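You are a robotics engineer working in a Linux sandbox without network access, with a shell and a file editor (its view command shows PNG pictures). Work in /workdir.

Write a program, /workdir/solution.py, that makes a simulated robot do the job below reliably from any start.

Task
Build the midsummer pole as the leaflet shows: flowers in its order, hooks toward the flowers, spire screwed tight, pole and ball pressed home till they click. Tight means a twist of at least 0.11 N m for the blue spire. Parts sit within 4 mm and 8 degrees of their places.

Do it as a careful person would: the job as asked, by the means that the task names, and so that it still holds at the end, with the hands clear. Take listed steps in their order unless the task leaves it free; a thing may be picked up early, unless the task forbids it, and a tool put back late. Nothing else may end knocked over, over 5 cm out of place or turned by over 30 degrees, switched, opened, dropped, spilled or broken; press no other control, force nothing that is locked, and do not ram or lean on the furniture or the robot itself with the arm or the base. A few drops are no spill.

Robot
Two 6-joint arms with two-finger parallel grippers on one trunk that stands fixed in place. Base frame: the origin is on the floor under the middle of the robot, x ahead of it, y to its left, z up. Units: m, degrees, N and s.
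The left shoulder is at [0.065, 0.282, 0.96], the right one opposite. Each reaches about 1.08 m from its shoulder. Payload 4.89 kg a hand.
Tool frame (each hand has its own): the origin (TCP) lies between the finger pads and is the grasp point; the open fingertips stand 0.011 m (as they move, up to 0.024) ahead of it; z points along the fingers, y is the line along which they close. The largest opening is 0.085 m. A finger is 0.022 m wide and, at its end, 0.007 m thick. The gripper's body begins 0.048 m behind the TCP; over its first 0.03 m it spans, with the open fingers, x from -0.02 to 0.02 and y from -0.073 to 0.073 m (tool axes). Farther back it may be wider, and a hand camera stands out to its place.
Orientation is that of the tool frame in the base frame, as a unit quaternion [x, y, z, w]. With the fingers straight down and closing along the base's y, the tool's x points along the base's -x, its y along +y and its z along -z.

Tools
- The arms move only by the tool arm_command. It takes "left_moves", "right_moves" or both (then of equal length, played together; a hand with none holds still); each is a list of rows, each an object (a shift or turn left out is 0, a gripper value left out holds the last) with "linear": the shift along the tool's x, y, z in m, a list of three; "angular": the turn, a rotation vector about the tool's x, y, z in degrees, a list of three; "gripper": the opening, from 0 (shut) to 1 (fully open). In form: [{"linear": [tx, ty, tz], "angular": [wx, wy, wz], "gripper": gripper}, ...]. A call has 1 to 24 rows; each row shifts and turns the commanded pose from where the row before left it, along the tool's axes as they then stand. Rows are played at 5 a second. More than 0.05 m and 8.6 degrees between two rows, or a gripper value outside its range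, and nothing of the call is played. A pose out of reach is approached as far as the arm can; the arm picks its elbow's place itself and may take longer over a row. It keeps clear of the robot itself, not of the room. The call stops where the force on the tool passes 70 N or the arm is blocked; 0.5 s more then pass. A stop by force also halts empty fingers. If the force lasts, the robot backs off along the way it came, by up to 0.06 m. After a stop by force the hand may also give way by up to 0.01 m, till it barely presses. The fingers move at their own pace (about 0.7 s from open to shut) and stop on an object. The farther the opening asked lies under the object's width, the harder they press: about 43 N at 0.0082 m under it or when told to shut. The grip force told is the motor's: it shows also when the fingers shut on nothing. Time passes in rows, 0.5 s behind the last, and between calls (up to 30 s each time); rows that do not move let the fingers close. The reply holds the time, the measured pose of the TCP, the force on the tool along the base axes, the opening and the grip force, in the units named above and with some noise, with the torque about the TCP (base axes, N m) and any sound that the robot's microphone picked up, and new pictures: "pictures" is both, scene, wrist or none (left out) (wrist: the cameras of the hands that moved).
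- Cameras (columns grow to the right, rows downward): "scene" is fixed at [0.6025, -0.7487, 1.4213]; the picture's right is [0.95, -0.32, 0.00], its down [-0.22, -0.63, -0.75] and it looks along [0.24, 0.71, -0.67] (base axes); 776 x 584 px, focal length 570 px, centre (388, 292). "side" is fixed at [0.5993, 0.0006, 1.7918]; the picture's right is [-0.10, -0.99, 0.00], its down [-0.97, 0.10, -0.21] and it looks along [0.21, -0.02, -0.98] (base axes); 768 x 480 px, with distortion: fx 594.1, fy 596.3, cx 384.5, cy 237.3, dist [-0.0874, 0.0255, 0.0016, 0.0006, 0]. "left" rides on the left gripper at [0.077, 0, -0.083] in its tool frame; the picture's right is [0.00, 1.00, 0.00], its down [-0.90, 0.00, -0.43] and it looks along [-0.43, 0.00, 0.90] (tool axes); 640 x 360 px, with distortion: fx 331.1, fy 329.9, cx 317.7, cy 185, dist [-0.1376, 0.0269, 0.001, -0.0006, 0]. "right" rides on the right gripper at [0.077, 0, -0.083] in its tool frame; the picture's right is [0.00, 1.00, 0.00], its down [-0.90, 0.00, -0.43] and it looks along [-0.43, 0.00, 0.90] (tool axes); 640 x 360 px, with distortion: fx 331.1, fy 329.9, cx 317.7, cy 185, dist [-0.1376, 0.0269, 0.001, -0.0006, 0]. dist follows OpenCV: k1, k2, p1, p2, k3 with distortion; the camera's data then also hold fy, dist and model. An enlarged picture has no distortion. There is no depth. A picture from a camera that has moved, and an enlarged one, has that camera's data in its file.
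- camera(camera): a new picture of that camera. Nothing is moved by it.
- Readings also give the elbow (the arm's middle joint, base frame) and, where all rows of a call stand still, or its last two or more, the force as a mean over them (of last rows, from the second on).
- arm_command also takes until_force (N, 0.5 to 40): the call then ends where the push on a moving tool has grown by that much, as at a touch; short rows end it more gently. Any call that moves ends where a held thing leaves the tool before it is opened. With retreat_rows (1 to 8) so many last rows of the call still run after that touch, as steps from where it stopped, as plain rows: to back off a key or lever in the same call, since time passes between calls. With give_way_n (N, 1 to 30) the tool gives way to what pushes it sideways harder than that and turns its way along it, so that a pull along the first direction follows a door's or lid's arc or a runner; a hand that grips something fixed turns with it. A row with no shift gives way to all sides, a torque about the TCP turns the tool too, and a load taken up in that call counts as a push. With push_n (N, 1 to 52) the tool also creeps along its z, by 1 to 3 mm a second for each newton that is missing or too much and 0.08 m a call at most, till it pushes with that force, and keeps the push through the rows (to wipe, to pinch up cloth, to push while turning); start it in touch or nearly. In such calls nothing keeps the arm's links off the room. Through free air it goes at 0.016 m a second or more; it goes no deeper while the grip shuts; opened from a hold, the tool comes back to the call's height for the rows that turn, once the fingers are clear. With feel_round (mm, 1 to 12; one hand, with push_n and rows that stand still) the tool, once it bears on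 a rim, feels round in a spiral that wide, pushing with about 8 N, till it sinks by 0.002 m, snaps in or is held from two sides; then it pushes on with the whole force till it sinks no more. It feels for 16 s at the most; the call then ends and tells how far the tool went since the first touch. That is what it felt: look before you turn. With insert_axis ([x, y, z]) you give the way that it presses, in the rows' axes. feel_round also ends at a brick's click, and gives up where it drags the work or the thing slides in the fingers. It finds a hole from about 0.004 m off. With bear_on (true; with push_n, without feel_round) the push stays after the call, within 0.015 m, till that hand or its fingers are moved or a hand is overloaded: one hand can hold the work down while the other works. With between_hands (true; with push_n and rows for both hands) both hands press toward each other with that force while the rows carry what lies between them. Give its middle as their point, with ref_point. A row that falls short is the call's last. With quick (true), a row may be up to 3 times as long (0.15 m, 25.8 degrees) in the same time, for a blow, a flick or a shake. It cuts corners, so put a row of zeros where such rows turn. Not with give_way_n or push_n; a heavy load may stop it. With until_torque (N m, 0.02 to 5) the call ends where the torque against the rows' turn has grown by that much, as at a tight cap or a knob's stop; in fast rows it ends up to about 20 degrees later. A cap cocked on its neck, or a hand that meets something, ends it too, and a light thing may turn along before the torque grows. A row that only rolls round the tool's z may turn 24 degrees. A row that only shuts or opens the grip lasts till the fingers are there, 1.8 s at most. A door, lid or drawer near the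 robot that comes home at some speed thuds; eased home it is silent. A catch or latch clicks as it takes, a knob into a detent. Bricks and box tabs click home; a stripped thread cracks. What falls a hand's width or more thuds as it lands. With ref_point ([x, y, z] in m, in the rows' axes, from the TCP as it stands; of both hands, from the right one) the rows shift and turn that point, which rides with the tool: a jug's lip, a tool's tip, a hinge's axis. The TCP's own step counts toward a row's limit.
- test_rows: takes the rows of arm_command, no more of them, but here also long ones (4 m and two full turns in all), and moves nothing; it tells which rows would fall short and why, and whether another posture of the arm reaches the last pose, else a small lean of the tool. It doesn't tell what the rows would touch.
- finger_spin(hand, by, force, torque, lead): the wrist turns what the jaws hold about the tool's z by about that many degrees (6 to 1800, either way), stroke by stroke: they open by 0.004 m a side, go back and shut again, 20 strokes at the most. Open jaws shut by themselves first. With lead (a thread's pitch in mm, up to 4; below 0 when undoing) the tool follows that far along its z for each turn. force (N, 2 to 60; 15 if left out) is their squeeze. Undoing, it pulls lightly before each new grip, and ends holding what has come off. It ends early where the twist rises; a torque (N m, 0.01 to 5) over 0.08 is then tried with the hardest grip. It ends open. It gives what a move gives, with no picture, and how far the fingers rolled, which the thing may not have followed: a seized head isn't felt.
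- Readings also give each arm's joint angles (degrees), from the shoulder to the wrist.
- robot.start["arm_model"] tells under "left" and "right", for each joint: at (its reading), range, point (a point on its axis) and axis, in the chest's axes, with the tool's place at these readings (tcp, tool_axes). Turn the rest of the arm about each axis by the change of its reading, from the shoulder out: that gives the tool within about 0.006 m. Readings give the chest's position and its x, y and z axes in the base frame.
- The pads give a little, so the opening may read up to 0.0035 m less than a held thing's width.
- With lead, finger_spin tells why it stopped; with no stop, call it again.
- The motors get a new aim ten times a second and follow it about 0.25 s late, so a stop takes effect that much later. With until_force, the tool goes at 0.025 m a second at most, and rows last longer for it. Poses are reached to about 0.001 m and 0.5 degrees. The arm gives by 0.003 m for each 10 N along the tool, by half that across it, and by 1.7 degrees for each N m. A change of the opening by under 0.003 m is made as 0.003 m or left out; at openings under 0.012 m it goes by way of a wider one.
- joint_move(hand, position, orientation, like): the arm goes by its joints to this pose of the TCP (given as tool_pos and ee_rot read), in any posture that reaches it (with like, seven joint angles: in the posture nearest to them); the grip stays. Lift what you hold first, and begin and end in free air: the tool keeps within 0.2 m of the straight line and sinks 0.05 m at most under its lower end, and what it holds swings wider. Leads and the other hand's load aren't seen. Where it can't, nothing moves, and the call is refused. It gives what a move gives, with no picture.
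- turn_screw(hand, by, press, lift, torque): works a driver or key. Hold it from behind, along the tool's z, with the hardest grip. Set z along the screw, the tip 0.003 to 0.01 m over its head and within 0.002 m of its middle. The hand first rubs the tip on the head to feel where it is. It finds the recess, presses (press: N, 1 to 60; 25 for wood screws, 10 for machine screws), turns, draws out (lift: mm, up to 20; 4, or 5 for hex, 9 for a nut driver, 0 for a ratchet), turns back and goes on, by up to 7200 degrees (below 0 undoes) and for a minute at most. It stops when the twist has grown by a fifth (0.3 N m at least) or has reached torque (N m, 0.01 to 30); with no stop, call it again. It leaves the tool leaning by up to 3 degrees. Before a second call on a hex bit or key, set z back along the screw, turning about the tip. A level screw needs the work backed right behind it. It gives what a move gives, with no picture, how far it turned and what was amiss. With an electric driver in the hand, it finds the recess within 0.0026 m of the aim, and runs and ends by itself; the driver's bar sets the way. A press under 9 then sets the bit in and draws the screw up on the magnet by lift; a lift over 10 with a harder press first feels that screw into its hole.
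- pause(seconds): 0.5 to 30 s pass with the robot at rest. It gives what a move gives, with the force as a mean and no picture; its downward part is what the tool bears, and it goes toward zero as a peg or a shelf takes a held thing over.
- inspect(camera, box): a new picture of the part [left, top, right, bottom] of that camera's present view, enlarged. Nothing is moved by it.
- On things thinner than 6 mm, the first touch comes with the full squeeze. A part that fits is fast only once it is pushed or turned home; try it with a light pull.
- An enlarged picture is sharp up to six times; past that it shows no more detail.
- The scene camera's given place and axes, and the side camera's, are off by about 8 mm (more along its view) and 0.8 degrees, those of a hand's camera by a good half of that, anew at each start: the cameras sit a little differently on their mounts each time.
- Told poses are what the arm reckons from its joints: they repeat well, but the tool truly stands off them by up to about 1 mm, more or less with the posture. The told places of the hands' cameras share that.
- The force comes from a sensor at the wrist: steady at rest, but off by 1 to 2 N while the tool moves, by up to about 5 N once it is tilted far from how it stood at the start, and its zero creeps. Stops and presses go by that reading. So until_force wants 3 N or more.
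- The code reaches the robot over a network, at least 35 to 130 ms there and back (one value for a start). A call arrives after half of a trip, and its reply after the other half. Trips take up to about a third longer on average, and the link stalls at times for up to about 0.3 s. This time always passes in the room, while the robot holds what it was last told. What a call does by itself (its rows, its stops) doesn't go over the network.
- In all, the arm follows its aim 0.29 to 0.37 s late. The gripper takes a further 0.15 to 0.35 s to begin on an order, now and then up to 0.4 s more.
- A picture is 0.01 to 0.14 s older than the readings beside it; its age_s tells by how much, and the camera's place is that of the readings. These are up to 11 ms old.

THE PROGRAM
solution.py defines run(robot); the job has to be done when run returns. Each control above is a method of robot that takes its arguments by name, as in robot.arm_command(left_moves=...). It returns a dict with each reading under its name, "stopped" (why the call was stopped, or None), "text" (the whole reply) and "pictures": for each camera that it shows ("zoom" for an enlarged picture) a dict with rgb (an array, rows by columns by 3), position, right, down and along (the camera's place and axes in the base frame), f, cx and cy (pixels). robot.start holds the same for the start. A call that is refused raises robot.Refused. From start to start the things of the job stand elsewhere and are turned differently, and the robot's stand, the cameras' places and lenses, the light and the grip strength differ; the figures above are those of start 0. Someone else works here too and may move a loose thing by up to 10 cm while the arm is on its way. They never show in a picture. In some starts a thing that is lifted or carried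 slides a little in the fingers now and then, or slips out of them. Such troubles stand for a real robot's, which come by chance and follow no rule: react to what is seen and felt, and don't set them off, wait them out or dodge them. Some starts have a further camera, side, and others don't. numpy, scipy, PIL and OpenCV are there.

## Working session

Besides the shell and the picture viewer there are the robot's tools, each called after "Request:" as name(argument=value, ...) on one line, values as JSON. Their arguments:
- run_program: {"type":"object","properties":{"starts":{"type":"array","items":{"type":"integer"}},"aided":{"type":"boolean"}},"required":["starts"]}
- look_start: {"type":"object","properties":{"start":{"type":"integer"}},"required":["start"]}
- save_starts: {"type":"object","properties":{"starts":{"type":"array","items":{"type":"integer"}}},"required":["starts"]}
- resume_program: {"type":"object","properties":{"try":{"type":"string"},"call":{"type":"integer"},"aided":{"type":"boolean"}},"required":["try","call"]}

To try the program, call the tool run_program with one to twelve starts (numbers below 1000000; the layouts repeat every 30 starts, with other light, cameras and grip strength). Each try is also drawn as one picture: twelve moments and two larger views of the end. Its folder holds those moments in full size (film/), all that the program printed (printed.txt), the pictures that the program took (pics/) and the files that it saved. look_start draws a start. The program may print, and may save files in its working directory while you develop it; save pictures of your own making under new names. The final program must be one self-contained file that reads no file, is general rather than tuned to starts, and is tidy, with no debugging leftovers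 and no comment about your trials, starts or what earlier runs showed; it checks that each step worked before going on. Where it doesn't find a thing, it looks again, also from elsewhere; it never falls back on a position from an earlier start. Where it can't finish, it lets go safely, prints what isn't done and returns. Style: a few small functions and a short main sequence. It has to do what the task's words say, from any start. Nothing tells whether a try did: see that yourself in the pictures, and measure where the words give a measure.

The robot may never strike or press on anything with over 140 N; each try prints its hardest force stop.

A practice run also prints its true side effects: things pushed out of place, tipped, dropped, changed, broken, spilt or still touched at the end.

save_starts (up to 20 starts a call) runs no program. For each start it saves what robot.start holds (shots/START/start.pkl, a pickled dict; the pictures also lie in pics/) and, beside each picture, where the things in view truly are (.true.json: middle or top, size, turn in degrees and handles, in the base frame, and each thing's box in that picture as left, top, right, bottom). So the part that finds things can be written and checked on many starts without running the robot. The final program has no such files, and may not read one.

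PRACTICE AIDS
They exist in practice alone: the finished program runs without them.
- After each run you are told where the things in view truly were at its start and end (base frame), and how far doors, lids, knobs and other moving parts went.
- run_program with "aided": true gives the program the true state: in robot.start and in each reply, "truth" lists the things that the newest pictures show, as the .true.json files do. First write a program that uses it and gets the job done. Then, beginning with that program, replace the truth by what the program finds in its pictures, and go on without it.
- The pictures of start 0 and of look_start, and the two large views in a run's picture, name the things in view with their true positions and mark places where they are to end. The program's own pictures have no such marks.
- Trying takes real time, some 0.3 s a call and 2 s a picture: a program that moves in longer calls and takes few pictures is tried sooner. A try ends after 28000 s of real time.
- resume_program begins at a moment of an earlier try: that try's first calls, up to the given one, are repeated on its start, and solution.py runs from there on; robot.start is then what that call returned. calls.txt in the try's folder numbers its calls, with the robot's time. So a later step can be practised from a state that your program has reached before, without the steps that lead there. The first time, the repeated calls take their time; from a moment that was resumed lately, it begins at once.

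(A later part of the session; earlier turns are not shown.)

View /workdir/dev/m1.png

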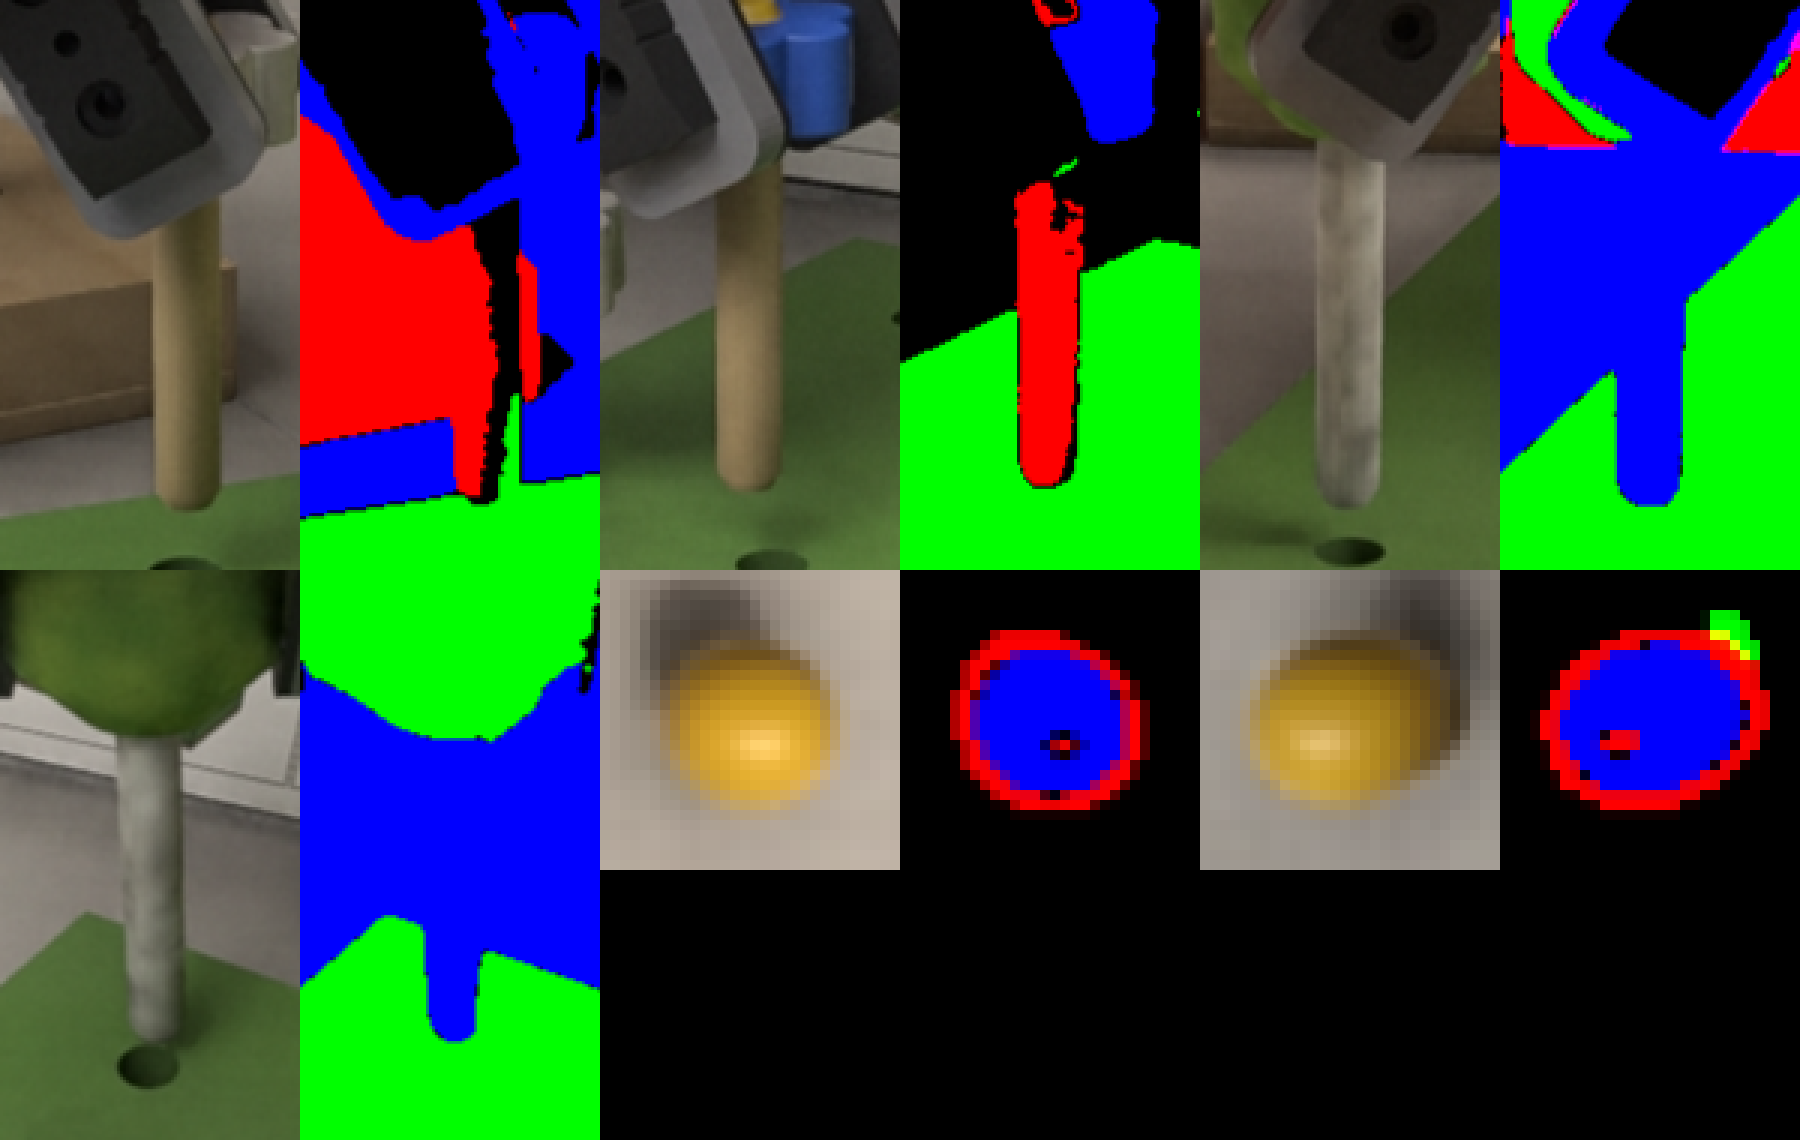

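```bash
cd /workdir/dev && wc -l src/*.py z_dev.py && cat src/a_geometry.py src/b_kit.py
```

```text
   90 src/a_geometry.py
  132 src/b_kit.py
  209 src/c_vision.py
  100 src/d_arm.py
  307 src/e_job.py
  121 z_dev.py
  959 total
"""Builds the midsummer pole kit with two arms.

One arm carries each part while the other watches from the side. Parts are located by fitting
their outlines to the pictures of the hand cameras.

Poses are 4 x 4 matrices in the base frame. A part's own frame has its origin in the middle of
its underside, z up and x away from the robot.
"""
from dataclasses import dataclass
from functools import cached_property
from itertools import product

import cv2
import numpy as np
from numpy.linalg import inv, norm
from scipy.optimize import least_squares
from scipy.spatial import Delaunay
from scipy.spatial.transform import Rotation

MM = 0.001
TABLE = 0.74


class Mishap(Exception):
    """A step did not work out."""


# ---------------------------------------------------------------- geometry

def shift(x=0.0, y=0.0, z=0.0):
    pose = np.eye(4)
    pose[:3, 3] = x, y, z
    return pose


def turn(axes, *degrees):
    pose = np.eye(4)
    pose[:3, :3] = Rotation.from_euler(axes, np.squeeze(degrees), degrees=True).as_matrix()
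    return pose


def nudge(six):
    """The pose given by a shift and a rotation vector."""
    pose = shift(*six[:3])
    pose[:3, :3] = Rotation.from_rotvec(six[3:]).as_matrix()
    return pose


def as_six(pose):
    return np.r_[pose[:3, 3], Rotation.from_matrix(pose[:3, :3]).as_rotvec()]


def apply(pose, points):
    return np.asarray(points) @ pose[:3, :3].T + pose[:3, 3]


def close(first, second, millimetres, degrees):
    six = as_six(inv(first) @ second)
    return norm(six[:3]) <= millimetres * MM and norm(six[3:]) <= np.radians(degrees)


def aim(azimuth, tilt):
    """Tool orientation: fingers tilted from straight down toward the azimuth, camera underneath."""
    return turn('ZY', azimuth, 180 - tilt)


def heading(direction):
    return np.degrees(np.arctan2(direction[1], direction[0]))


def route(start, end, bulge=(0, 0, 0)):
    """Poses, one row apart, on a smooth way from start to end that swings out by the bulge."""
    way, bulge, down = (end - start)[:3, 3], np.array(bulge), aim(0, 0)
    first, last = (Rotation.from_matrix((pose @ down)[:3, :3]).as_euler('ZXY', degrees=True) for pose in (start, end))
    speed = max(norm(6 * u * (1 - u) * way + 3 * (1 - 2 * u) * bulge) for u in np.linspace(0, 1, 9))
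    rows = int(max(speed / .045, 1.5 * norm(last - first) / 7.5, 1)) + 1
    poses = []
    for u in np.linspace(0, 1, rows + 1)[1:]:
        share = u * u * (3 - 2 * u)
        poses.append(shift(*start[:3, 3] + share * way + 3 * u * (1 - u) * bulge)
                     @ turn('ZXY', first + share * (last - first)) @ down)
    return poses


def line(start, way, step):
    """Poses from start along the way (m), about step (mm) apart."""
    rows = int(np.ceil(norm(way) / (step * MM)))
    return [shift(*np.multiply(way, k / rows)) @ start for k in range(1, rows + 1)]


# ---------------------------------------------------------------- the kit (sizes in mm)

def block(xs, ys, zs):
    return np.array(list(product(xs, ys, zs))) * MM


def lathe(*rings, at=(0, 0), sides=24):
    """Points on rings (radius, height) about an upright axis."""
    angles = np.arange(sides) * 2 * np.pi / sides
    return np.array([(at[0] + r * np.cos(a), at[1] + r * np.sin(a), z) for r, z in rings for a in angles]) * MM


def globe(radius, height, lowest=0, step=15):
    angles = np.radians(range(lowest, 181, step))
    return lathe(*zip(radius * np.sin(angles), height - radius * np.cos(angles)), sides=360 // step)


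def grips(height, tilts, azimuths=(0,), back=14):
    """Tool poses on an upright part, each with a rank: the tilts are in order of preference."""
    return [(rank, shift(z=height * MM) @ aim(azimuth, tilt) @ shift(z=-back * MM))
            for (rank, tilt), azimuth in product(enumerate(tilts), azimuths)]


MARKS = ('hole', 'heart')   # flat pieces that lie inside a part's outline


@dataclass(eq=False)
class Kind:
    """What the program knows about one kind of part."""
    shape: list             # convex pieces, each a colour and its corners; the first is the body
    waist: float            # height at which the body is widest
    width: float = 0        # across the grip
    grips: list = ()
    symmetry: int = 360     # turn about z that leaves it the same; 0 if it is round
    depth: float = 18       # how far it goes in or on
    stands: float = 0       # height of its underside over the table, as supplied
    waits: tuple = (0, 0)   # where it is held to be measured: in front of its seat, and over its entry
    clicks: bool = False

    @cached_property
    def turns(self):
        return [turn('z', angle) for angle in range(0, 360, self.symmetry or 15)]

    @cached_property
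    def solid(self):
        """Points that fill the part."""
        clouds = []
        for cloud in (cloud for colour, cloud in self.shape if colour not in MARKS):
            low, high = cloud.min(0) / MM, cloud.max(0) / MM
            spacing = 10 if min(high[:2] - low[:2]) > 50 else 5
            grid = block(*[np.linspace(a, b, int((b - a) / spacing) + 2) for a, b in zip(low, high)])
            clouds += [cloud[::len(cloud) // 60 + 1], grid[Delaunay(cloud).find_simplex(grid, tol=1e-6) >= 0]]
        return np.vstack(clouds)


def flower(colour):
    petals = [(colour, lathe((4.6, 47), (4.6, 57), at=(8.4 * np.sin(a), 8.4 * np.cos(a)), sides=12))
              for a in np.radians(range(0, 360, 60))]
    heart = [('heart', lathe((4.3, 58)))] * (colour == 'white')    # white petals alone don't stand out from the table
    return Kind(heart + petals + [('wood', lathe((4, 0), (4, 47)))], 52, 24, grips(52, (30, 38, 46), (30,)),
                symmetry=60, stands=6)


def bar(half, hook, depth):
    hooks = [('wood', block(xs, (y - 2.5, y + 2.5), zs))
             for y in (hook, -hook) for xs, zs in (((-37, -11), (3, 8)), ((-41, -37), (3, 13)))]
    holds = [(rank + aside / 15, shift(y=side * aside * MM) @ pose)
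             for side, aside, (rank, tilt) in product((-1, 1), (15, 30), enumerate((45, 55, 35)))
             for _, pose in grips(1.5 + 11 * np.sin(np.radians(tilt)), (-tilt,), (90 * side,), 22.6)]
    return Kind([('green', block((-11, 11), (-half, half), (0, 14)))] + hooks, 7, 22, holds,
                depth=depth, waits=(35, 0))


def wreath(radius):
    beads = [globe(4, 0, step=30) + np.array([0, np.sin(a), np.cos(a)]) * (radius - 4) * MM + (0, 0, radius * MM)
             for a in np.radians(range(0, 361, 20))]
    return Kind([('green', np.vstack(pair)) for pair in zip(beads, beads[1:])], radius, 2 * radius,
                grips(radius, (40, 46, 52), back=15), symmetry=180, depth=radius - 7, stands=6, waits=(34, -10))


FLOWER_ORDER = ('white', 'blue', 'yellow', 'pink', 'red', 'purple', 'orange')
FLOWER_HOLES = [(-66, 37 * k) for k in range(3, -4, -1)]
BIRCH_HOLES = [(20, 105), (20, -105)]
FOOT = Kind([('green', block((-88, 48), (-135, 135), (6, 24))), ('hole', block((-7.4, 7.4), (-7.4, 7.4), (24,)))]
            + [('hole', lathe((4.4, 24), at=hole)) for hole in FLOWER_HOLES + BIRCH_HOLES], 24)
BIRCH = Kind([('green', lathe((6, 44), (13, 50), (16.5, 60), (16.3, 70), (11.5, 87), (3, 99))),
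              ('pale', lathe((4, 0), (4, 44)))], 66, 33, grips(66, (35, 43, 51), back=12), symmetry=0, stands=6)
POLE = Kind([('green', lathe((11.7, 18), (11.7, 162))), ('wood', block((-7, 7), (-7, 7), (0, 18))),
             ('wood', block((-5, 5), (-5, 5), (162, 231))), ('steel', lathe((2.6, 234), (2.6, 247)))],
            120, 23, grips(82, (46, 52), range(0, 90, 15)), symmetry=90, stands=6, clicks=True)
SLEEVE = Kind([('green', lathe((11.3, 0), (11.3, 46)))], 25, 22, grips(35, (35, 43, 51)), symmetry=0, depth=72)
SPIRE = Kind([('blue', lathe((14, 0), (14, 16), (7.5, 35))), ('wood', lathe((3.5, 35), (3.5, 45)))],
             10, 27, grips(17, (33,)), symmetry=0, depth=12)
BALL = Kind([('yellow', globe(13, 15, 45)), ('yellow', lathe((8.7, 0), (8.7, 5)))],
            15, 26, grips(15, (35, 42), back=15.4), symmetry=0, depth=10, clicks=True)
LONG_BAR, SHORT_BAR, LARGE_WREATH, SMALL_WREATH = bar(104, 92, 86), bar(54, 42, 26), wreath(25), wreath(20.5)


@dataclass(eq=False)
class Part:
    name: str
    kind: Kind
    parent: 'Part' = None
    offset: tuple = ()          # of its seat from the parent's origin
    found: np.ndarray = None    # where it was last seen
    placed: bool = False

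    @property
    def seat(self):
        return self.parent.pose @ shift(*np.multiply(self.offset, MM))

    @property
    def pose(self):
        return self.seat if self.placed else self.found


def leaflet():
    """The foot, and the parts in the order in which the leaflet mounts them."""
    foot = Part('foot', FOOT)
    pole = Part('pole', POLE, foot, (0, 0, 6))
    long_bar, short_bar = Part('long bar', LONG_BAR, pole, (0, 0, 162)), Part('short bar', SHORT_BAR, pole, (0, 0, 222))
    spire = Part('spire', SPIRE, short_bar, (0, 0, 14))
    return foot, [
        *(Part(f'{colour} flower', flower(colour), foot, (*hole, 6)) for colour, hole in zip(FLOWER_ORDER, FLOWER_HOLES)),
        *(Part(f'{side} birch', BIRCH, foot, (*hole, 6)) for side, hole in zip(('left', 'right'), BIRCH_HOLES)),
        pole, long_bar, Part('sleeve', SLEEVE, pole, (0, 0, 176)), short_bar, spire, Part('ball', BALL, spire, (0, 0, 35)),
        Part('large left wreath', LARGE_WREATH, long_bar, (-25, 92, -34)),
        Part('large right wreath', LARGE_WREATH, long_bar, (-25, -92, -34)),
        Part('small left wreath', SMALL_WREATH, short_bar, (-25, 42, -25)),
        Part('small right wreath', SMALL_WREATH, short_bar, (-25, -42, -25))]
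```

```bash
cd /workdir/dev && cat src/c_vision.py src/d_arm.py
```

```text
# ---------------------------------------------------------------- seeing

# hue from, hue to, saturation from, saturation to, least brightness (the table's being 1)
COLOURS = {
    'green': (62, 150, .27, 1, .04), 'wood': (22, 52, .15, .55, .2), 'blue': (205, 240, .38, 1, .04),
    'purple': (252, 300, .3, 1, .04), 'pink': (312, 352, .2, 1, .2), 'red': (-8, 12, .64, 1, .15),
    'orange': (15, 32, .62, 1, .15), 'yellow': (36, 58, .57, 1, .1), 'white': (0, 360, 0, .15, .45),
    'pale': (0, 360, 0, .25, .25), 'heart': (36, 60, .3, 1, .2), 'steel': (0, 360, 0, .3, 0),
}


def camera_pose(picture):
    pose = shift(*picture['position'])
    pose[:3, :3] = Rotation.from_matrix(np.transpose([picture[axis] for axis in ('right', 'down', 'along')])).as_matrix()
    return pose


class View:
    """One enlarged picture, sorted into colours."""

    def __init__(self, picture, mount, grey, distance):
        self.told, self.f = camera_pose(picture), picture['f']
        self.pose = self.told @ mount
        self.centre = np.array([picture['cx'], picture['cy']])
        self.pixel = distance / self.f
        rgb = cv2.GaussianBlur(picture['rgb'].astype(np.float32), (0, 0), 0.8)
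        plain = (rgb.min(2) > .75 * rgb.max(2)) & (rgb.max(2) > 70)
        self.grey = np.median(rgb[plain], 0) if grey is None else grey
        self.hue, self.saturation, self.brightness = cv2.split(cv2.cvtColor(rgb / self.grey, cv2.COLOR_RGB2HSV))
        self.masks = {'gripper': np.float32((self.brightness < .45) & (self.saturation < .25))}

    def mask(self, colour):
        if colour not in self.masks:
            if colour == 'hole':
                size = int(min(24 * MM / self.pixel, 200)) | 1
                around = cv2.morphologyEx(self.brightness, cv2.MORPH_CLOSE, np.ones((size, size)))
                inside = (self.brightness < .8 * around) & (self.mask('green') + self.mask('gripper') > 0)
            else:
                first, last, dull, vivid, dark = COLOURS[colour]
                inside = (((self.hue - first) % 360 <= last - first) & (self.brightness >= dark)
                          & (self.saturation >= dull) & (self.saturation <= vivid))
            self.masks[colour] = np.float32(inside)
        return self.masks[colour]

    def sample(self, colour, pixels, outside=0):
        pixels = np.float32(pixels)
        return cv2.remap(self.mask(colour), pixels[..., 0], pixels[..., 1], cv2.INTER_LINEAR, borderValue=outside)

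    def project(self, points, pose=np.eye(4)):
        seen = apply(inv(self.pose) @ pose, points)
        return seen[..., :2] / np.maximum(seen[..., 2:], .02) * self.f + self.centre

    def on_level(self, pixels, z):
        """Where the pixels' rays meet the level z."""
        rays = np.c_[(pixels - self.centre) / self.f, np.ones(len(pixels))] @ self.pose[:3, :3].T
        return self.pose[:3, 3] + rays * (z - self.pose[2, 3]) / np.minimum(rays[:, 2:], -.01)


def outline(shape, pose, view):
    """The shape's outline in a view, by colour: points in the shape's frame, and outward normals."""
    cover = np.zeros(view.hue.shape, np.uint8)
    rims = {}
    for colour, cloud in shape:
        pixels = view.project(cloud, pose)
        ring = cv2.convexHull(np.float32(pixels), returnPoints=False)[:, 0]
        ring = np.r_[ring, ring[0]]
        sides = np.diff(pixels[ring], axis=0)
        way = np.r_[0, np.cumsum(norm(sides, axis=1))]
        marks = np.linspace(0, way[-1], int(np.clip(way[-1] * view.pixel / (1.5 * MM), 16, 200)), False)
        along = sides[np.searchsorted(way, marks, 'right') - 1]
        points = np.stack([np.interp(marks, way, cloud[ring, k]) for k in range(3)], 1)
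        normals = along[:, ::-1] * (1, -1) / norm(along, axis=1)[:, None]
        rims.setdefault(colour, []).append(np.c_[points, normals])
        if colour not in MARKS:
            cv2.fillConvexPoly(cover, np.int32(pixels[ring] * 16), 1, shift=4)
    for colour, rim in rims.items():
        points, normals = np.hsplit(np.vstack(rim), [3])
        beyond = np.rint(view.project(points, pose) + 2 * normals).astype(int)
        keep = ((beyond >= 4) & (beyond < np.array(cover.shape[::-1]) - 4)).all(1)
        if colour not in MARKS:
            keep[keep] = cover[beyond[keep, 1], beyond[keep, 0]] == 0
        if keep.any():
            yield colour, points[keep], normals[keep]


def edges(shape, pose, view, span):
    """Looks across the outline, up to span (m) either way, for the edge of the right colour.

    Gives the outline's points, their normals, the pixels of the edges, and the number of
    points that are neither behind the gripper nor in front of their own colour.
    """
    found, looked = [np.zeros((0, 7))], 0
    step = max(span / view.pixel / 8, .5)
    across = np.arange(-11.5, 12)[:, None] * step
    for colour, points, normals in outline(shape, pose, view):
        pixels = view.project(points, pose)
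        lines = pixels[:, None] + across * normals[:, None]
        inside = view.sample(colour, lines)
        total = np.c_[np.zeros(len(lines)), np.cumsum(inside, 1)]
        drop = (2 * total[:, 3:-3] - total[:, :-6] - total[:, 6:]) / 3
        best = np.argmax(drop - .02 * np.abs(np.arange(-9, 10)), 1)
        rows = np.arange(len(best))
        offset = (best - 12 + total[rows, best + 6] - total[rows, best]) * step
        hidden = view.sample('gripper', lines, outside=1) > .5
        sharp = drop[rows, best] > .7
        if colour != 'hole':
            sharp &= ~hidden[rows, best + 5]
            looked -= np.sum((hidden[:, 13] | (inside[:, 10:].min(1) > .5)) & ~sharp)
        looked += len(rows)
        found.append(np.c_[points, normals, pixels + offset[:, None] * normals][sharp])
    return *np.hsplit(np.vstack(found), [3, 5]), looked


def misses(pose, view, points, normals, pixels):
    """How far (m) the outline stands off the edges, and how that changes with the pose."""
    local = inv(view.pose) @ pose
    seen = apply(local, points)
    flat = seen[:, :2] / seen[:, 2:]
    miss = np.sum((flat - (pixels - view.centre) / view.f) * normals, 1) * seen[:, 2]
    slope = np.c_[normals, -np.sum(normals * flat, 1)] @ local[:3, :3]
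    return miss, np.c_[slope, np.cross(points, slope)]


def fit(shape, guess, views, frame, freedom, spans=(8, 8, 5, 3, 2, 1.2, 1.2)):
    """Moves the shape onto its edges in the views; gives its pose and, by view, the share of it that matches.

    freedom tells how far it may stray from the guess along and about the frame's axes (mm, degrees).
    """
    stiffness = 1 / np.maximum(np.r_[np.multiply(freedom[:3], MM), np.radians(freedom[3:])], 1e-6) ** 2
    shape = [(colour, apply(inv(frame) @ guess, cloud)) for colour, cloud in shape]
    pose = frame
    for span in np.multiply(spans, MM):
        found = [(view, edges(shape, pose, view, span)) for view in views]
        for _ in range(2):
            each = [misses(pose, view, *seen[:3]) for view, seen in found]
            miss, slope = map(np.concatenate, zip(*each))
            weight = 1 / (1 + (3 * miss / span) ** 2) ** 2 / MM ** 2
            pull = slope.T @ (weight * miss) + stiffness * as_six(inv(frame) @ pose)
            pose = pose @ nudge(-np.linalg.solve(slope.T * weight @ slope + np.diag(stiffness), pull))
    return pose @ inv(frame) @ guess, [np.sum(np.abs(miss) < max(.8 * MM, 1.5 * view.pixel)) / max(seen[3], 25)
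                                       for (miss, _), (view, seen) in zip(each, found)]


def fit_resting(kind, guess, views):
    """Fits a part that rests on something: it can only be shifted and turned on the level."""
    frame = shift(*apply(guess, (0, 0, kind.waist * MM)))
    turns = 30 if kind.symmetry else 0
    starts = np.arange(0, kind.symmetry, 22.5) if 0 < kind.symmetry <= 90 else (0,)
    return max((fit(kind.shape, guess @ turn('z', angle), views, frame, (15, 15, 0, 0, 0, turns)) for angle in starts),
               key=lambda result: sum(result[1]))


def guesses(kind, view):
    """Poses that would explain a patch of the part's colour by its place and size."""
    colour = kind.shape[0][0]
    body = np.vstack([cloud for tint, cloud in kind.shape if tint == colour])
    centre = (body.min(0) + body.max(0)) / 2
    z = TABLE + kind.stands * MM + centre[2]
    size = int(4 * MM / view.pixel) | 1
    patches = cv2.morphologyEx(np.uint8(view.mask(colour)), cv2.MORPH_CLOSE, np.ones((size, size)))
    for contour in cv2.findContours(patches, cv2.RETR_EXTERNAL, cv2.CHAIN_APPROX_SIMPLE)[0]:
        hull = cv2.convexHull(contour)
        if len(hull) < 4:
            continue
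        middle, _, angle = cv2.minAreaRect(np.float32(view.on_level(hull[:, 0], z)[:, :2]))
        for yaw in range(0, max(kind.symmetry, 90), 90):
            pose = shift(*middle, z) @ turn('z', angle + yaw) @ shift(*-centre)
            expected = cv2.convexHull(np.float32(view.project(body, pose)))
            shared = cv2.intersectConvexConvex(np.float32(hull), expected)[0]
            if shared > .5 * max(cv2.contourArea(hull), cv2.contourArea(expected)):
                yield pose


def search(kind, views):
    """Places where the views may show such a part, with the share of its outline that matches; best first."""
    tried, results = [], []
    for guess in (guess for view in views for guess in guesses(kind, view)):
        if not any(close(guess, known, 5, 10 if kind.symmetry > 90 else 180) for known in tried):
            pose, shares = fit_resting(kind, guess, views)
            tried += [guess, pose]
            results.append((pose, np.mean(sorted(shares)[-2:])))
    return sorted(results, key=lambda result: -result[1])


def calibrate(foot, views_by_arm):
    """Finds how the cameras truly sit on their hands from views of the foot; gives the mounts and the foot's pose."""
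    spread = np.r_[np.tile([4 * MM] * 3 + [np.radians(.5)] * 3, 2), 1, 1, 1]
    views = sum(views_by_arm, [])

    def unpack(values):
        mounts = [nudge(six) for six in values[:12].reshape(2, 6)]
        for mount, own in zip(mounts, views_by_arm):
            for view in own:
                view.pose = view.told @ mount
        return mounts, foot @ nudge(np.r_[values[12:14], 0, 0, 0, values[14]])

    def errors(values):
        pose = unpack(values)[1]
        return np.concatenate([misses(pose, view, *seen[:3])[0] / MM for view, seen in zip(views, found)]
                              + [2 * values / spread])

    values = np.zeros(15)
    for span in (14, 14, 8, 4, 2, 1.5):
        pose = unpack(values)[1]
        found = [edges(FOOT.shape, pose, view, span * MM) for view in views]
        values = least_squares(errors, values, x_scale=MM, loss='cauchy', f_scale=span / 4).x
    return unpack(values)


# ---------------------------------------------------------------- arms

REACH = 0.812   # longest way from shoulder to wrist that is used
SLACK = 14      # how much wider than a part the fingers open (mm)


def gripper_boxes(opening):
    """The gripper as boxes in the tool frame (lowest and highest corner), for an opening in mm."""
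    half, tip = opening / 2, 24 - 13 * (max(opening - SLACK, 0) / 85) ** 1.7
    finger = [((-11, half, tip - 8), (11, half + 7, tip)), ((-11, half, tip - 37), (11, half + 12.5, tip - 8)),
              ((-14, half, -48), (14, half + 24, tip - 37))]
    other = [((a[0], -b[1], a[2]), (b[0], -a[1], b[2])) for a, b in finger]
    body = [((-20, -73, -85), (20, 73, -48)), ((-56, -62, -300), (45, 62, -85)), ((45, -22, -124), (104, 22, -90))]
    return np.array(finger + other + body) * MM


def gap(points, pose, boxes):
    """The least distance from boxes that ride on the pose to the points and to the table."""
    local = apply(inv(pose), points)
    local = local[((local > boxes.min((0, 1)) - .03) & (local < boxes.max((0, 1)) + .03)).all(1), None]
    lowest = pose[2, 3] + (boxes * pose[2, :3]).min(1).sum(1).min()
    return min(np.maximum(boxes[:, 0] - local, local - boxes[:, 1]).max(2).min(initial=.03), lowest - TABLE + 6 * MM)


class Arm:
    """One arm with its hand and its camera."""

    def __init__(self, robot, side):
        self.robot, self.side, self.outward = robot, side, 1 if side == 'left' else -1
        self.read(robot.start)
        self.goal, self.heard = self.pose, ''
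        self.home = shift(.58, .36 * self.outward, 1.06) @ aim(-20 * self.outward, 20)
        self.lens = robot.start['pictures'][side]
        self.camera = inv(self.pose) @ camera_pose(self.lens)
        self.mount, self.grey = np.eye(4), None
        self.part = self.hold = None    # what it holds, and the tool's pose in that part's frame

    def read(self, reply):
        self.pose = shift(*reply[f'{self.side}_tool_pos'])
        self.pose[:3, :3] = Rotation.from_quat(reply[f'{self.side}_ee_rot']).as_matrix()
        self.opening, self.twist = reply[f'{self.side}_opening'] / MM, reply[f'{self.side}_ft_torque'][2]

    def follow(self, poses, opening=None, **options):
        """Plays the poses as rows from the last commanded pose; tells whether nothing stopped it."""
        for first in range(0, len(poses), 24):
            rows = []
            for pose in poses[first:first + 24]:
                step, self.goal = as_six(inv(self.goal) @ pose), pose
                rows.append({'linear': step[:3].tolist(), 'angular': np.degrees(step[3:]).tolist()})
            if opening is not None:
                rows[0]['gripper'] = opening / 85
            reply = self.robot.arm_command(**{f'{self.side}_moves': rows}, **options)
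            self.read(reply)
            self.heard += reply['text'].partition('heard')[2]
            if reply['stopped'] or 'push_n' in options:
                self.goal = self.pose
                return False
        return True

    def move(self, target, bulge=(0, 0, 0), **options):
        self.goal = self.pose
        return self.follow(route(self.pose, target, bulge) + [target], **options)

    def set_fingers(self, opening):
        self.follow([self.goal], opening)

    def eye_on(self, point, distance, azimuth, tilt):
        """The tool pose from which the camera looks at the point."""
        return shift(*point) @ aim(azimuth, tilt) @ shift(*-apply(self.camera, (0, 0, distance)))

    def view(self, point, height):
        """An enlarged picture of the point that is at least so high (m) there, if the lens allows."""
        seen = apply(inv(self.pose @ self.camera), point)
        size = np.array(self.lens['rgb'].shape[1::-1])
        half = size / 2 * min(height / seen[2] * self.lens['f'] / size[1], 1)
        centre = np.clip(seen[:2] / seen[2] * self.lens['f'] + (self.lens['cx'], self.lens['cy']), half, size - half)
        reply = self.robot.inspect(camera=self.side, box=[round(edge) for edge in (*centre - half, *centre + half)])
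        view = View(reply['pictures']['zoom'], self.mount, self.grey, seen[2])
        self.grey = view.grey
        return view

    def posture(self, pose):
        """For a tool pose: the way from shoulder to wrist, the last joint's angle, and points along the arm."""
        along = pose[:3, 2]
        hand = pose[:3, 3] - .242 * along
        shoulder = np.array([.06, .42 * self.outward, .96])
        way = hand - shoulder
        pan = np.arctan2(way[1], way[0]) + self.outward * np.arcsin(min(.133 / norm(way[:2]), 1))
        across = np.array([-np.sin(pan), np.cos(pan), 0])
        link = np.cross(along, across) / norm(np.cross(along, across))
        wrist = hand - .1 * link + .133 * self.outward * across
        points = [*np.linspace(pose[:3, 3], hand, 4), hand - .1 * link, *np.linspace(wrist, shoulder, 6)[:3]]
        return norm(wrist - shoulder), heading((-link @ pose[:3, 0], link @ pose[:3, 1])), np.array(points)

    def strain(self, pose):
        """How awkward a tool pose is; over 100 if the arm cannot take it."""
        stretch, roll, _ = self.posture(pose)
        return abs(roll) / 60 + 100 * max(stretch - .77, 0) + 100 * (stretch > REACH or abs(roll) > 160)
```

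```bash
cd /workdir/dev && cat src/e_job.py
```

```text
# ---------------------------------------------------------------- the bench

# Points looked at from above: x, y (both for the left hand), azimuth and tilt. Later rounds look from elsewhere.
LOOKOUTS = [((.84, .27, -45, 6), (.98, .27, 0, 8), (.77, .20, 0, -12)),
            ((.72, .08, 10, -12), (.90, .36, -20, 10), (.88, .02, -70, 15))]
CALIBRATION = ((-20, 8), (15, 30), (-60, 40))     # azimuths and tilts from which the foot is looked at


class Bench:
    """The two arms, the parts, and what is known about where they are."""

    def __init__(self, robot):
        self.arms = [Arm(robot, 'left'), Arm(robot, 'right')]
        self.foot, self.parts = leaflet()
        self.racks = np.zeros((0, 3))

    def other(self, arm):
        return self.arms[arm is self.arms[0]]

    def obstacles(self, without=None):
        return np.vstack([self.racks] + [apply(part.pose, part.kind.solid) for part in [self.foot] + self.parts
                                         if part.pose is not None and part is not without
                                         and all(part is not arm.part for arm in self.arms)])

    def clear_way(self, arm, target, opening):
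        """The bulge of the shortest way to the target that is in reach and keeps clear of things."""
        points, boxes = self.obstacles(), gripper_boxes(opening)

        def room(pose):
            if not arm.part:
                return gap(points, pose, boxes)
            load = np.array([[arm.part.kind.solid.min(0), arm.part.kind.solid.max(0)]])
            return min(gap(points, pose, boxes), gap(points, pose @ inv(arm.hold), load))

        ends = [(end[:3, 3], room(end) - 2 * MM) for end in (arm.pose, target)]
        options = []
        for back, rise in sorted(product((0, .1, .2, .3), (0, .05, .1, .16, .24, .32)), key=norm):
            fault = 0
            for pose in route(arm.pose, target, (-back, 0, rise))[:-1]:
                wanted = min(.025, *(free + .1 * norm(pose[:3, 3] - end) for end, free in ends))
                fault += max(wanted - room(pose), 0) + .01 * (arm.strain(pose) > 100)
            options.append((fault, (-back, 0, rise)))
            if not fault:
                break
        return min(options)[1]

    def travel(self, arm, target, opening=None):
        """Moves a hand through free air, after sending the other hand home if it is in the way."""
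        other = self.other(arm)
        bulge = self.clear_way(arm, target, opening or arm.opening)
        swept = np.vstack([arm.posture(pose)[2] for pose in route(arm.pose, target, bulge)])
        if norm(swept[:, None] - other.posture(other.pose)[2], axis=2).min() < .17 and not close(other.pose, other.home, 5, 5):
            other.move(other.home, self.clear_way(other, other.home, other.opening))
        if not arm.move(target, bulge, opening=opening):
            raise Mishap(f'the {arm.side} arm was stopped on its way')

    def look(self, arm, point, distance, azimuth, tilt, height=1):
        self.travel(arm, arm.eye_on(point, distance, azimuth, tilt))
        return arm.view(point, height)

    def overviews(self):
        """Yields rounds of pictures of the whole table."""
        for lookouts in LOOKOUTS:
            yield [self.look(arm, (x, y * arm.outward - .04, TABLE), .45, azimuth * arm.outward, tilt)
                   for arm in self.arms for x, y, azimuth, tilt in lookouts]

    def recognise(self, part, views):
        """Gives the part the best place in the views that no other part has."""
        part.found = None
        taken = [apply(other.pose, (0, 0, other.kind.waist * MM)) for other in self.parts if other.pose is not None]
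        for pose, share in search(part.kind, views):
            middle = apply(pose, (0, 0, part.kind.waist * MM))
            if share > .3 and all(norm((middle - spot)[:2]) > 15 * MM for spot in taken):
                part.found = pose
                return True
        return False

    def find(self, parts):
        for views in self.overviews():
            parts = [part for part in parts if not self.recognise(part, views)]
            if not parts:
                return
        raise Mishap('not found: ' + ', '.join(part.name for part in parts))

    def survey(self):
        """Calibrates the cameras on the foot, then finds the parts and their racks."""
        for views in self.overviews():
            if any(self.recognise(self.foot, [view]) for view in views):
                break
        else:
            raise Mishap('not found: foot')
        middle = apply(self.foot.pose, (-.02, 0, .024))
        closer = [[self.look(arm, middle, .32, azimuth * arm.outward, tilt, .22)
                   for azimuth, tilt in CALIBRATION] for arm in self.arms]
        mounts, self.foot.found = calibrate(self.foot.pose, [closer[0] + views[:3], closer[1] + views[3:]])
        for arm, mount in zip(self.arms, mounts):
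            arm.mount = mount
        missing = [part for part in self.parts if not self.recognise(part, views)]
        if missing:
            self.find(missing)
        level = block(range(600, 1200, 6), range(-600, 600, 6), (TABLE / MM + 24,)).reshape(100, 200, 3)
        votes = sum(view.sample('wood', view.project(level)) for view in views)
        self.racks = level[cv2.morphologyEx(np.uint8(votes > 1.5), cv2.MORPH_OPEN, np.ones((3, 3))) > 0]
        for part in self.parts[-4:]:
            self.racks[norm(self.racks[:, :2] - part.pose[:2, 3], axis=1) < .07, 2] = TABLE + .008


# ---------------------------------------------------------------- the steps

def plan(bench, part):
    """The best way to handle the part: the arm, the tool's pose on it as it lies, and on it when seated."""
    kind = part.kind
    boxes, around, others = gripper_boxes(kind.width + SLACK), bench.obstacles(), bench.obstacles(without=part)

    def best(arm, place, grip, points, rise):
        options = []
        for hold in (symmetry @ grip for symmetry in kind.turns):
            cost = max(arm.strain(place @ hold), arm.strain(shift(z=rise * MM) @ place @ hold))
            if cost < 100:
                room = gap(points, place @ hold, boxes) / MM
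                cost += max(6 - room, 0) ** 2 + 100 * (room < 1)
            options.append((cost, hold))
        return min(options, key=lambda option: option[0])

    plans = []
    for arm, (rank, grip) in product(bench.arms, kind.grips):
        here, pick = best(arm, part.pose, grip, around, 40)
        there, place = best(arm, part.seat, grip, others, kind.depth + 3)
        plans.append((rank + here + there - 10 * part.pose[1, 3] * arm.outward, arm, pick, place))
    cost, *choice = min(plans, key=lambda option: option[0])
    if cost > 90:
        raise Mishap(f'no room to take the {part.name}')
    return choice


def pick(bench, part):
    """Takes the part after a close look at it, and lifts it; gives the arm."""
    kind = part.kind
    for _ in range(6):
        arm, grip, hold = plan(bench, part)
        ready = part.pose @ grip @ shift(z=-.06)
        bench.travel(arm, ready, kind.width + SLACK)
        view = arm.view(apply(part.pose, (0, 0, kind.waist * MM)), .04 + np.ptp(kind.solid[:, 1:], axis=0).max())
        pose, (share,) = fit_resting(kind, part.pose, [view])
        if share < .3:
            bench.find([part])
            continue
        part.found = pose
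        chosen, grip, hold = plan(bench, part)
        if chosen is arm and close(ready, pose @ grip @ shift(z=-.06), 10, 10):
            break
    else:
        raise Mishap(f'no steady sight of the {part.name}')
    arm.move(pose @ grip @ shift(z=-.06))
    if not arm.move(pose @ grip, until_force=8):
        raise Mishap(f'the fingers met something at the {part.name}')
    arm.set_fingers(0)
    arm.part, arm.hold, arm.heard = part, hold, ''
    check_grip(arm)
    arm.move(shift(z=.035) @ arm.pose)
    return arm


def check_grip(arm):
    if abs(arm.opening - arm.part.kind.width) > 4:
        raise Mishap(f'the {arm.part.name} is not in the hand')


def measure(bench, arm, part, guess):
    """Sees the part from the working hand and from the side, and gives its pose in relation to its parent."""
    kind, parent = part.kind, part.parent
    spot = (apply(part.seat, (0, 0, kind.depth * MM)) + apply(guess, (0, 0, kind.waist * MM / 2))) / 2
    views = [hand.view(spot, .12 + np.ptp(kind.solid[:, 1]) / 4) for hand in (arm, bench.other(arm))]
    play = 5 * (parent.kind.symmetry == 360)
    pose, shares = fit(parent.kind.shape, parent.pose, views, shift(*spot), (8, 8, 0, 0, 0, play))
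    if max(shares) < .25:
        raise Mishap(f'the {parent.name} is not where it was')
    bench.foot.found = pose @ inv(parent.pose) @ bench.foot.pose
    for view in views:
        frame = shift(*spot - view.pose[:3, 3]) @ view.pose
        seen, _ = fit(parent.kind.shape, parent.pose, [view], frame, (2, 2, 0, 0, 0, 0), (3, 2, 1.2, 1.2))
        view.pose = parent.pose @ inv(seen) @ view.pose
    pose, shares = fit(kind.shape, guess, views, guess @ shift(z=kind.waist * MM), (8, 8, 8, 10, 10, 10 * bool(kind.symmetry)))
    if min(shares) < .25:
        raise Mishap(f'the {part.name} is not seen')
    return pose


def watch(bench, arm, part):
    """Sets the other hand's camera on the seat, about square to the working hand."""
    other = bench.other(arm)
    working = heading((part.seat @ arm.hold)[:3, 2])
    azimuth = arm.outward * np.clip(arm.outward * working + 100, 25, 80)
    spot = apply(part.seat, (0, 0, (part.kind.depth + 15) * MM))
    poses = [other.eye_on(spot, distance, azimuth, tilt) for distance, tilt in product((.33, .38), (42, 52, 62))]
    bench.travel(other, next((pose for pose in poses if other.strain(pose) < 100), poses[-1]))


def align(bench, arm, part):
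    """Brings the part before its seat and finds how it sits in the fingers."""
    kind = part.kind
    waiting = shift(-kind.waits[0] * MM, 0, (kind.depth + 10 + kind.waits[1]) * MM)
    for _ in range(4):
        before = part.seat @ waiting @ arm.hold
        bench.travel(arm, before)
        check_grip(arm)
        arm.hold = inv(measure(bench, arm, part, arm.pose @ inv(arm.hold))) @ arm.pose
        if close(before, part.seat @ waiting @ arm.hold, 4, 4):
            return
    raise Mishap(f'the {part.name} does not hold still')


def lower(arm, part):
    """Lowers the part onto its seat, feeling for the way in if it catches."""
    kind = part.kind

    def height():
        return (arm.pose @ inv(arm.hold) - part.seat)[2, 3]

    over = part.seat @ shift(z=(kind.depth + max(3 + kind.waits[1], 0)) * MM) @ arm.hold
    if not arm.move(over, until_force=3):
        raise Mishap(f'the {part.name} met something')
    for _ in range(2):
        slow = min(height() + 1.5 * MM, .024)
        poses = line(arm.goal, (0, 0, -slow), 1.5)
        arm.follow(poses + line(poses[-1], (0, 0, slow - height() - 1.6 * MM), 5), until_force=4)
        check_grip(arm)
        if height() < 3.5 * MM:
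            return
        arm.follow([arm.goal] * 3, push_n=6, feel_round=3, insert_axis=(-arm.pose[2, :3]).tolist())
        if height() < 3.5 * MM:
            return
    raise Mishap(f'the {part.name} does not go in')


def click(arm, part):
    for force in (18, 25, 32):
        if 'snap' not in arm.heard:
            arm.follow(line(arm.goal, (0, 0, -.016), 1), until_force=force)
    if 'snap' not in arm.heard:
        raise Mishap(f'the {part.name} did not click')


def screw(bench, arm, part):
    """Turns the spire down in strokes until it takes a twist well over the one asked."""
    bench.travel(bench.other(arm), bench.other(arm).home)
    axis, opening = shift(*part.seat[:3, 3]), part.kind.width + 10
    poses = [axis @ turn('z', azimuth - 20 * arm.outward) @ part.kind.grips[0][1] for azimuth in range(60, -61, -5)]
    poses = [pose for pose in poses if arm.strain(pose) < 100]
    for _ in range(24):
        arm.set_fingers(opening)
        now = int(np.argmin([norm(as_six(inv(arm.pose) @ pose)[3:]) for pose in poses]))
        arm.goal = arm.pose
        arm.follow(poses[now::-3] + poses[:1], quick=True)
        arm.set_fingers(0)
        check_grip(arm)
        if arm.follow(poses[1:], until_torque=.22):
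            continue
        arm.set_fingers(opening)
        now = int(np.argmin([norm(as_six(inv(arm.pose) @ pose)[3:]) for pose in poses]))
        now = min(now, len(poses) - 10)
        arm.move(poses[now])
        free = arm.twist
        arm.set_fingers(0)
        for pose in poses[now + 1:now + 10]:
            arm.follow([pose] * 3)
            if arm.twist - free > .22:
                return
    raise Mishap('the spire does not get tight')


def let_go(arm):
    arm.goal = arm.pose
    arm.set_fingers(arm.part.kind.width + SLACK - 4 if arm.part else 60)
    arm.part = None
    arm.move(arm.pose @ shift(z=-.06))


def install(bench, part):
    arm = pick(bench, part)
    watch(bench, arm, part)
    align(bench, arm, part)
    lower(arm, part)
    if part.kind.clicks:
        click(arm, part)
    if part.kind is SPIRE:
        screw(bench, arm, part)
    seated = arm.pose @ inv(arm.hold)
    let_go(arm)
    if part.kind is SPIRE:
        watch(bench, arm, part)
    pose = measure(bench, arm, part, part.seat)
    if not close(pose, part.seat, 3, 6):
        raise Mishap(f'the {part.name} is not in its place')
    part.placed = True


def run(robot):
    bench = Bench(robot)
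    try:
        bench.survey()
        for part in bench.parts:
            install(bench, part)
    except (Mishap, robot.Refused) as trouble:
        print(f'Stopped: {trouble}. Not done:', ', '.join(part.name for part in bench.parts if not part.placed))
    for arm in bench.arms:
        bench.travel(arm, arm.home)
```

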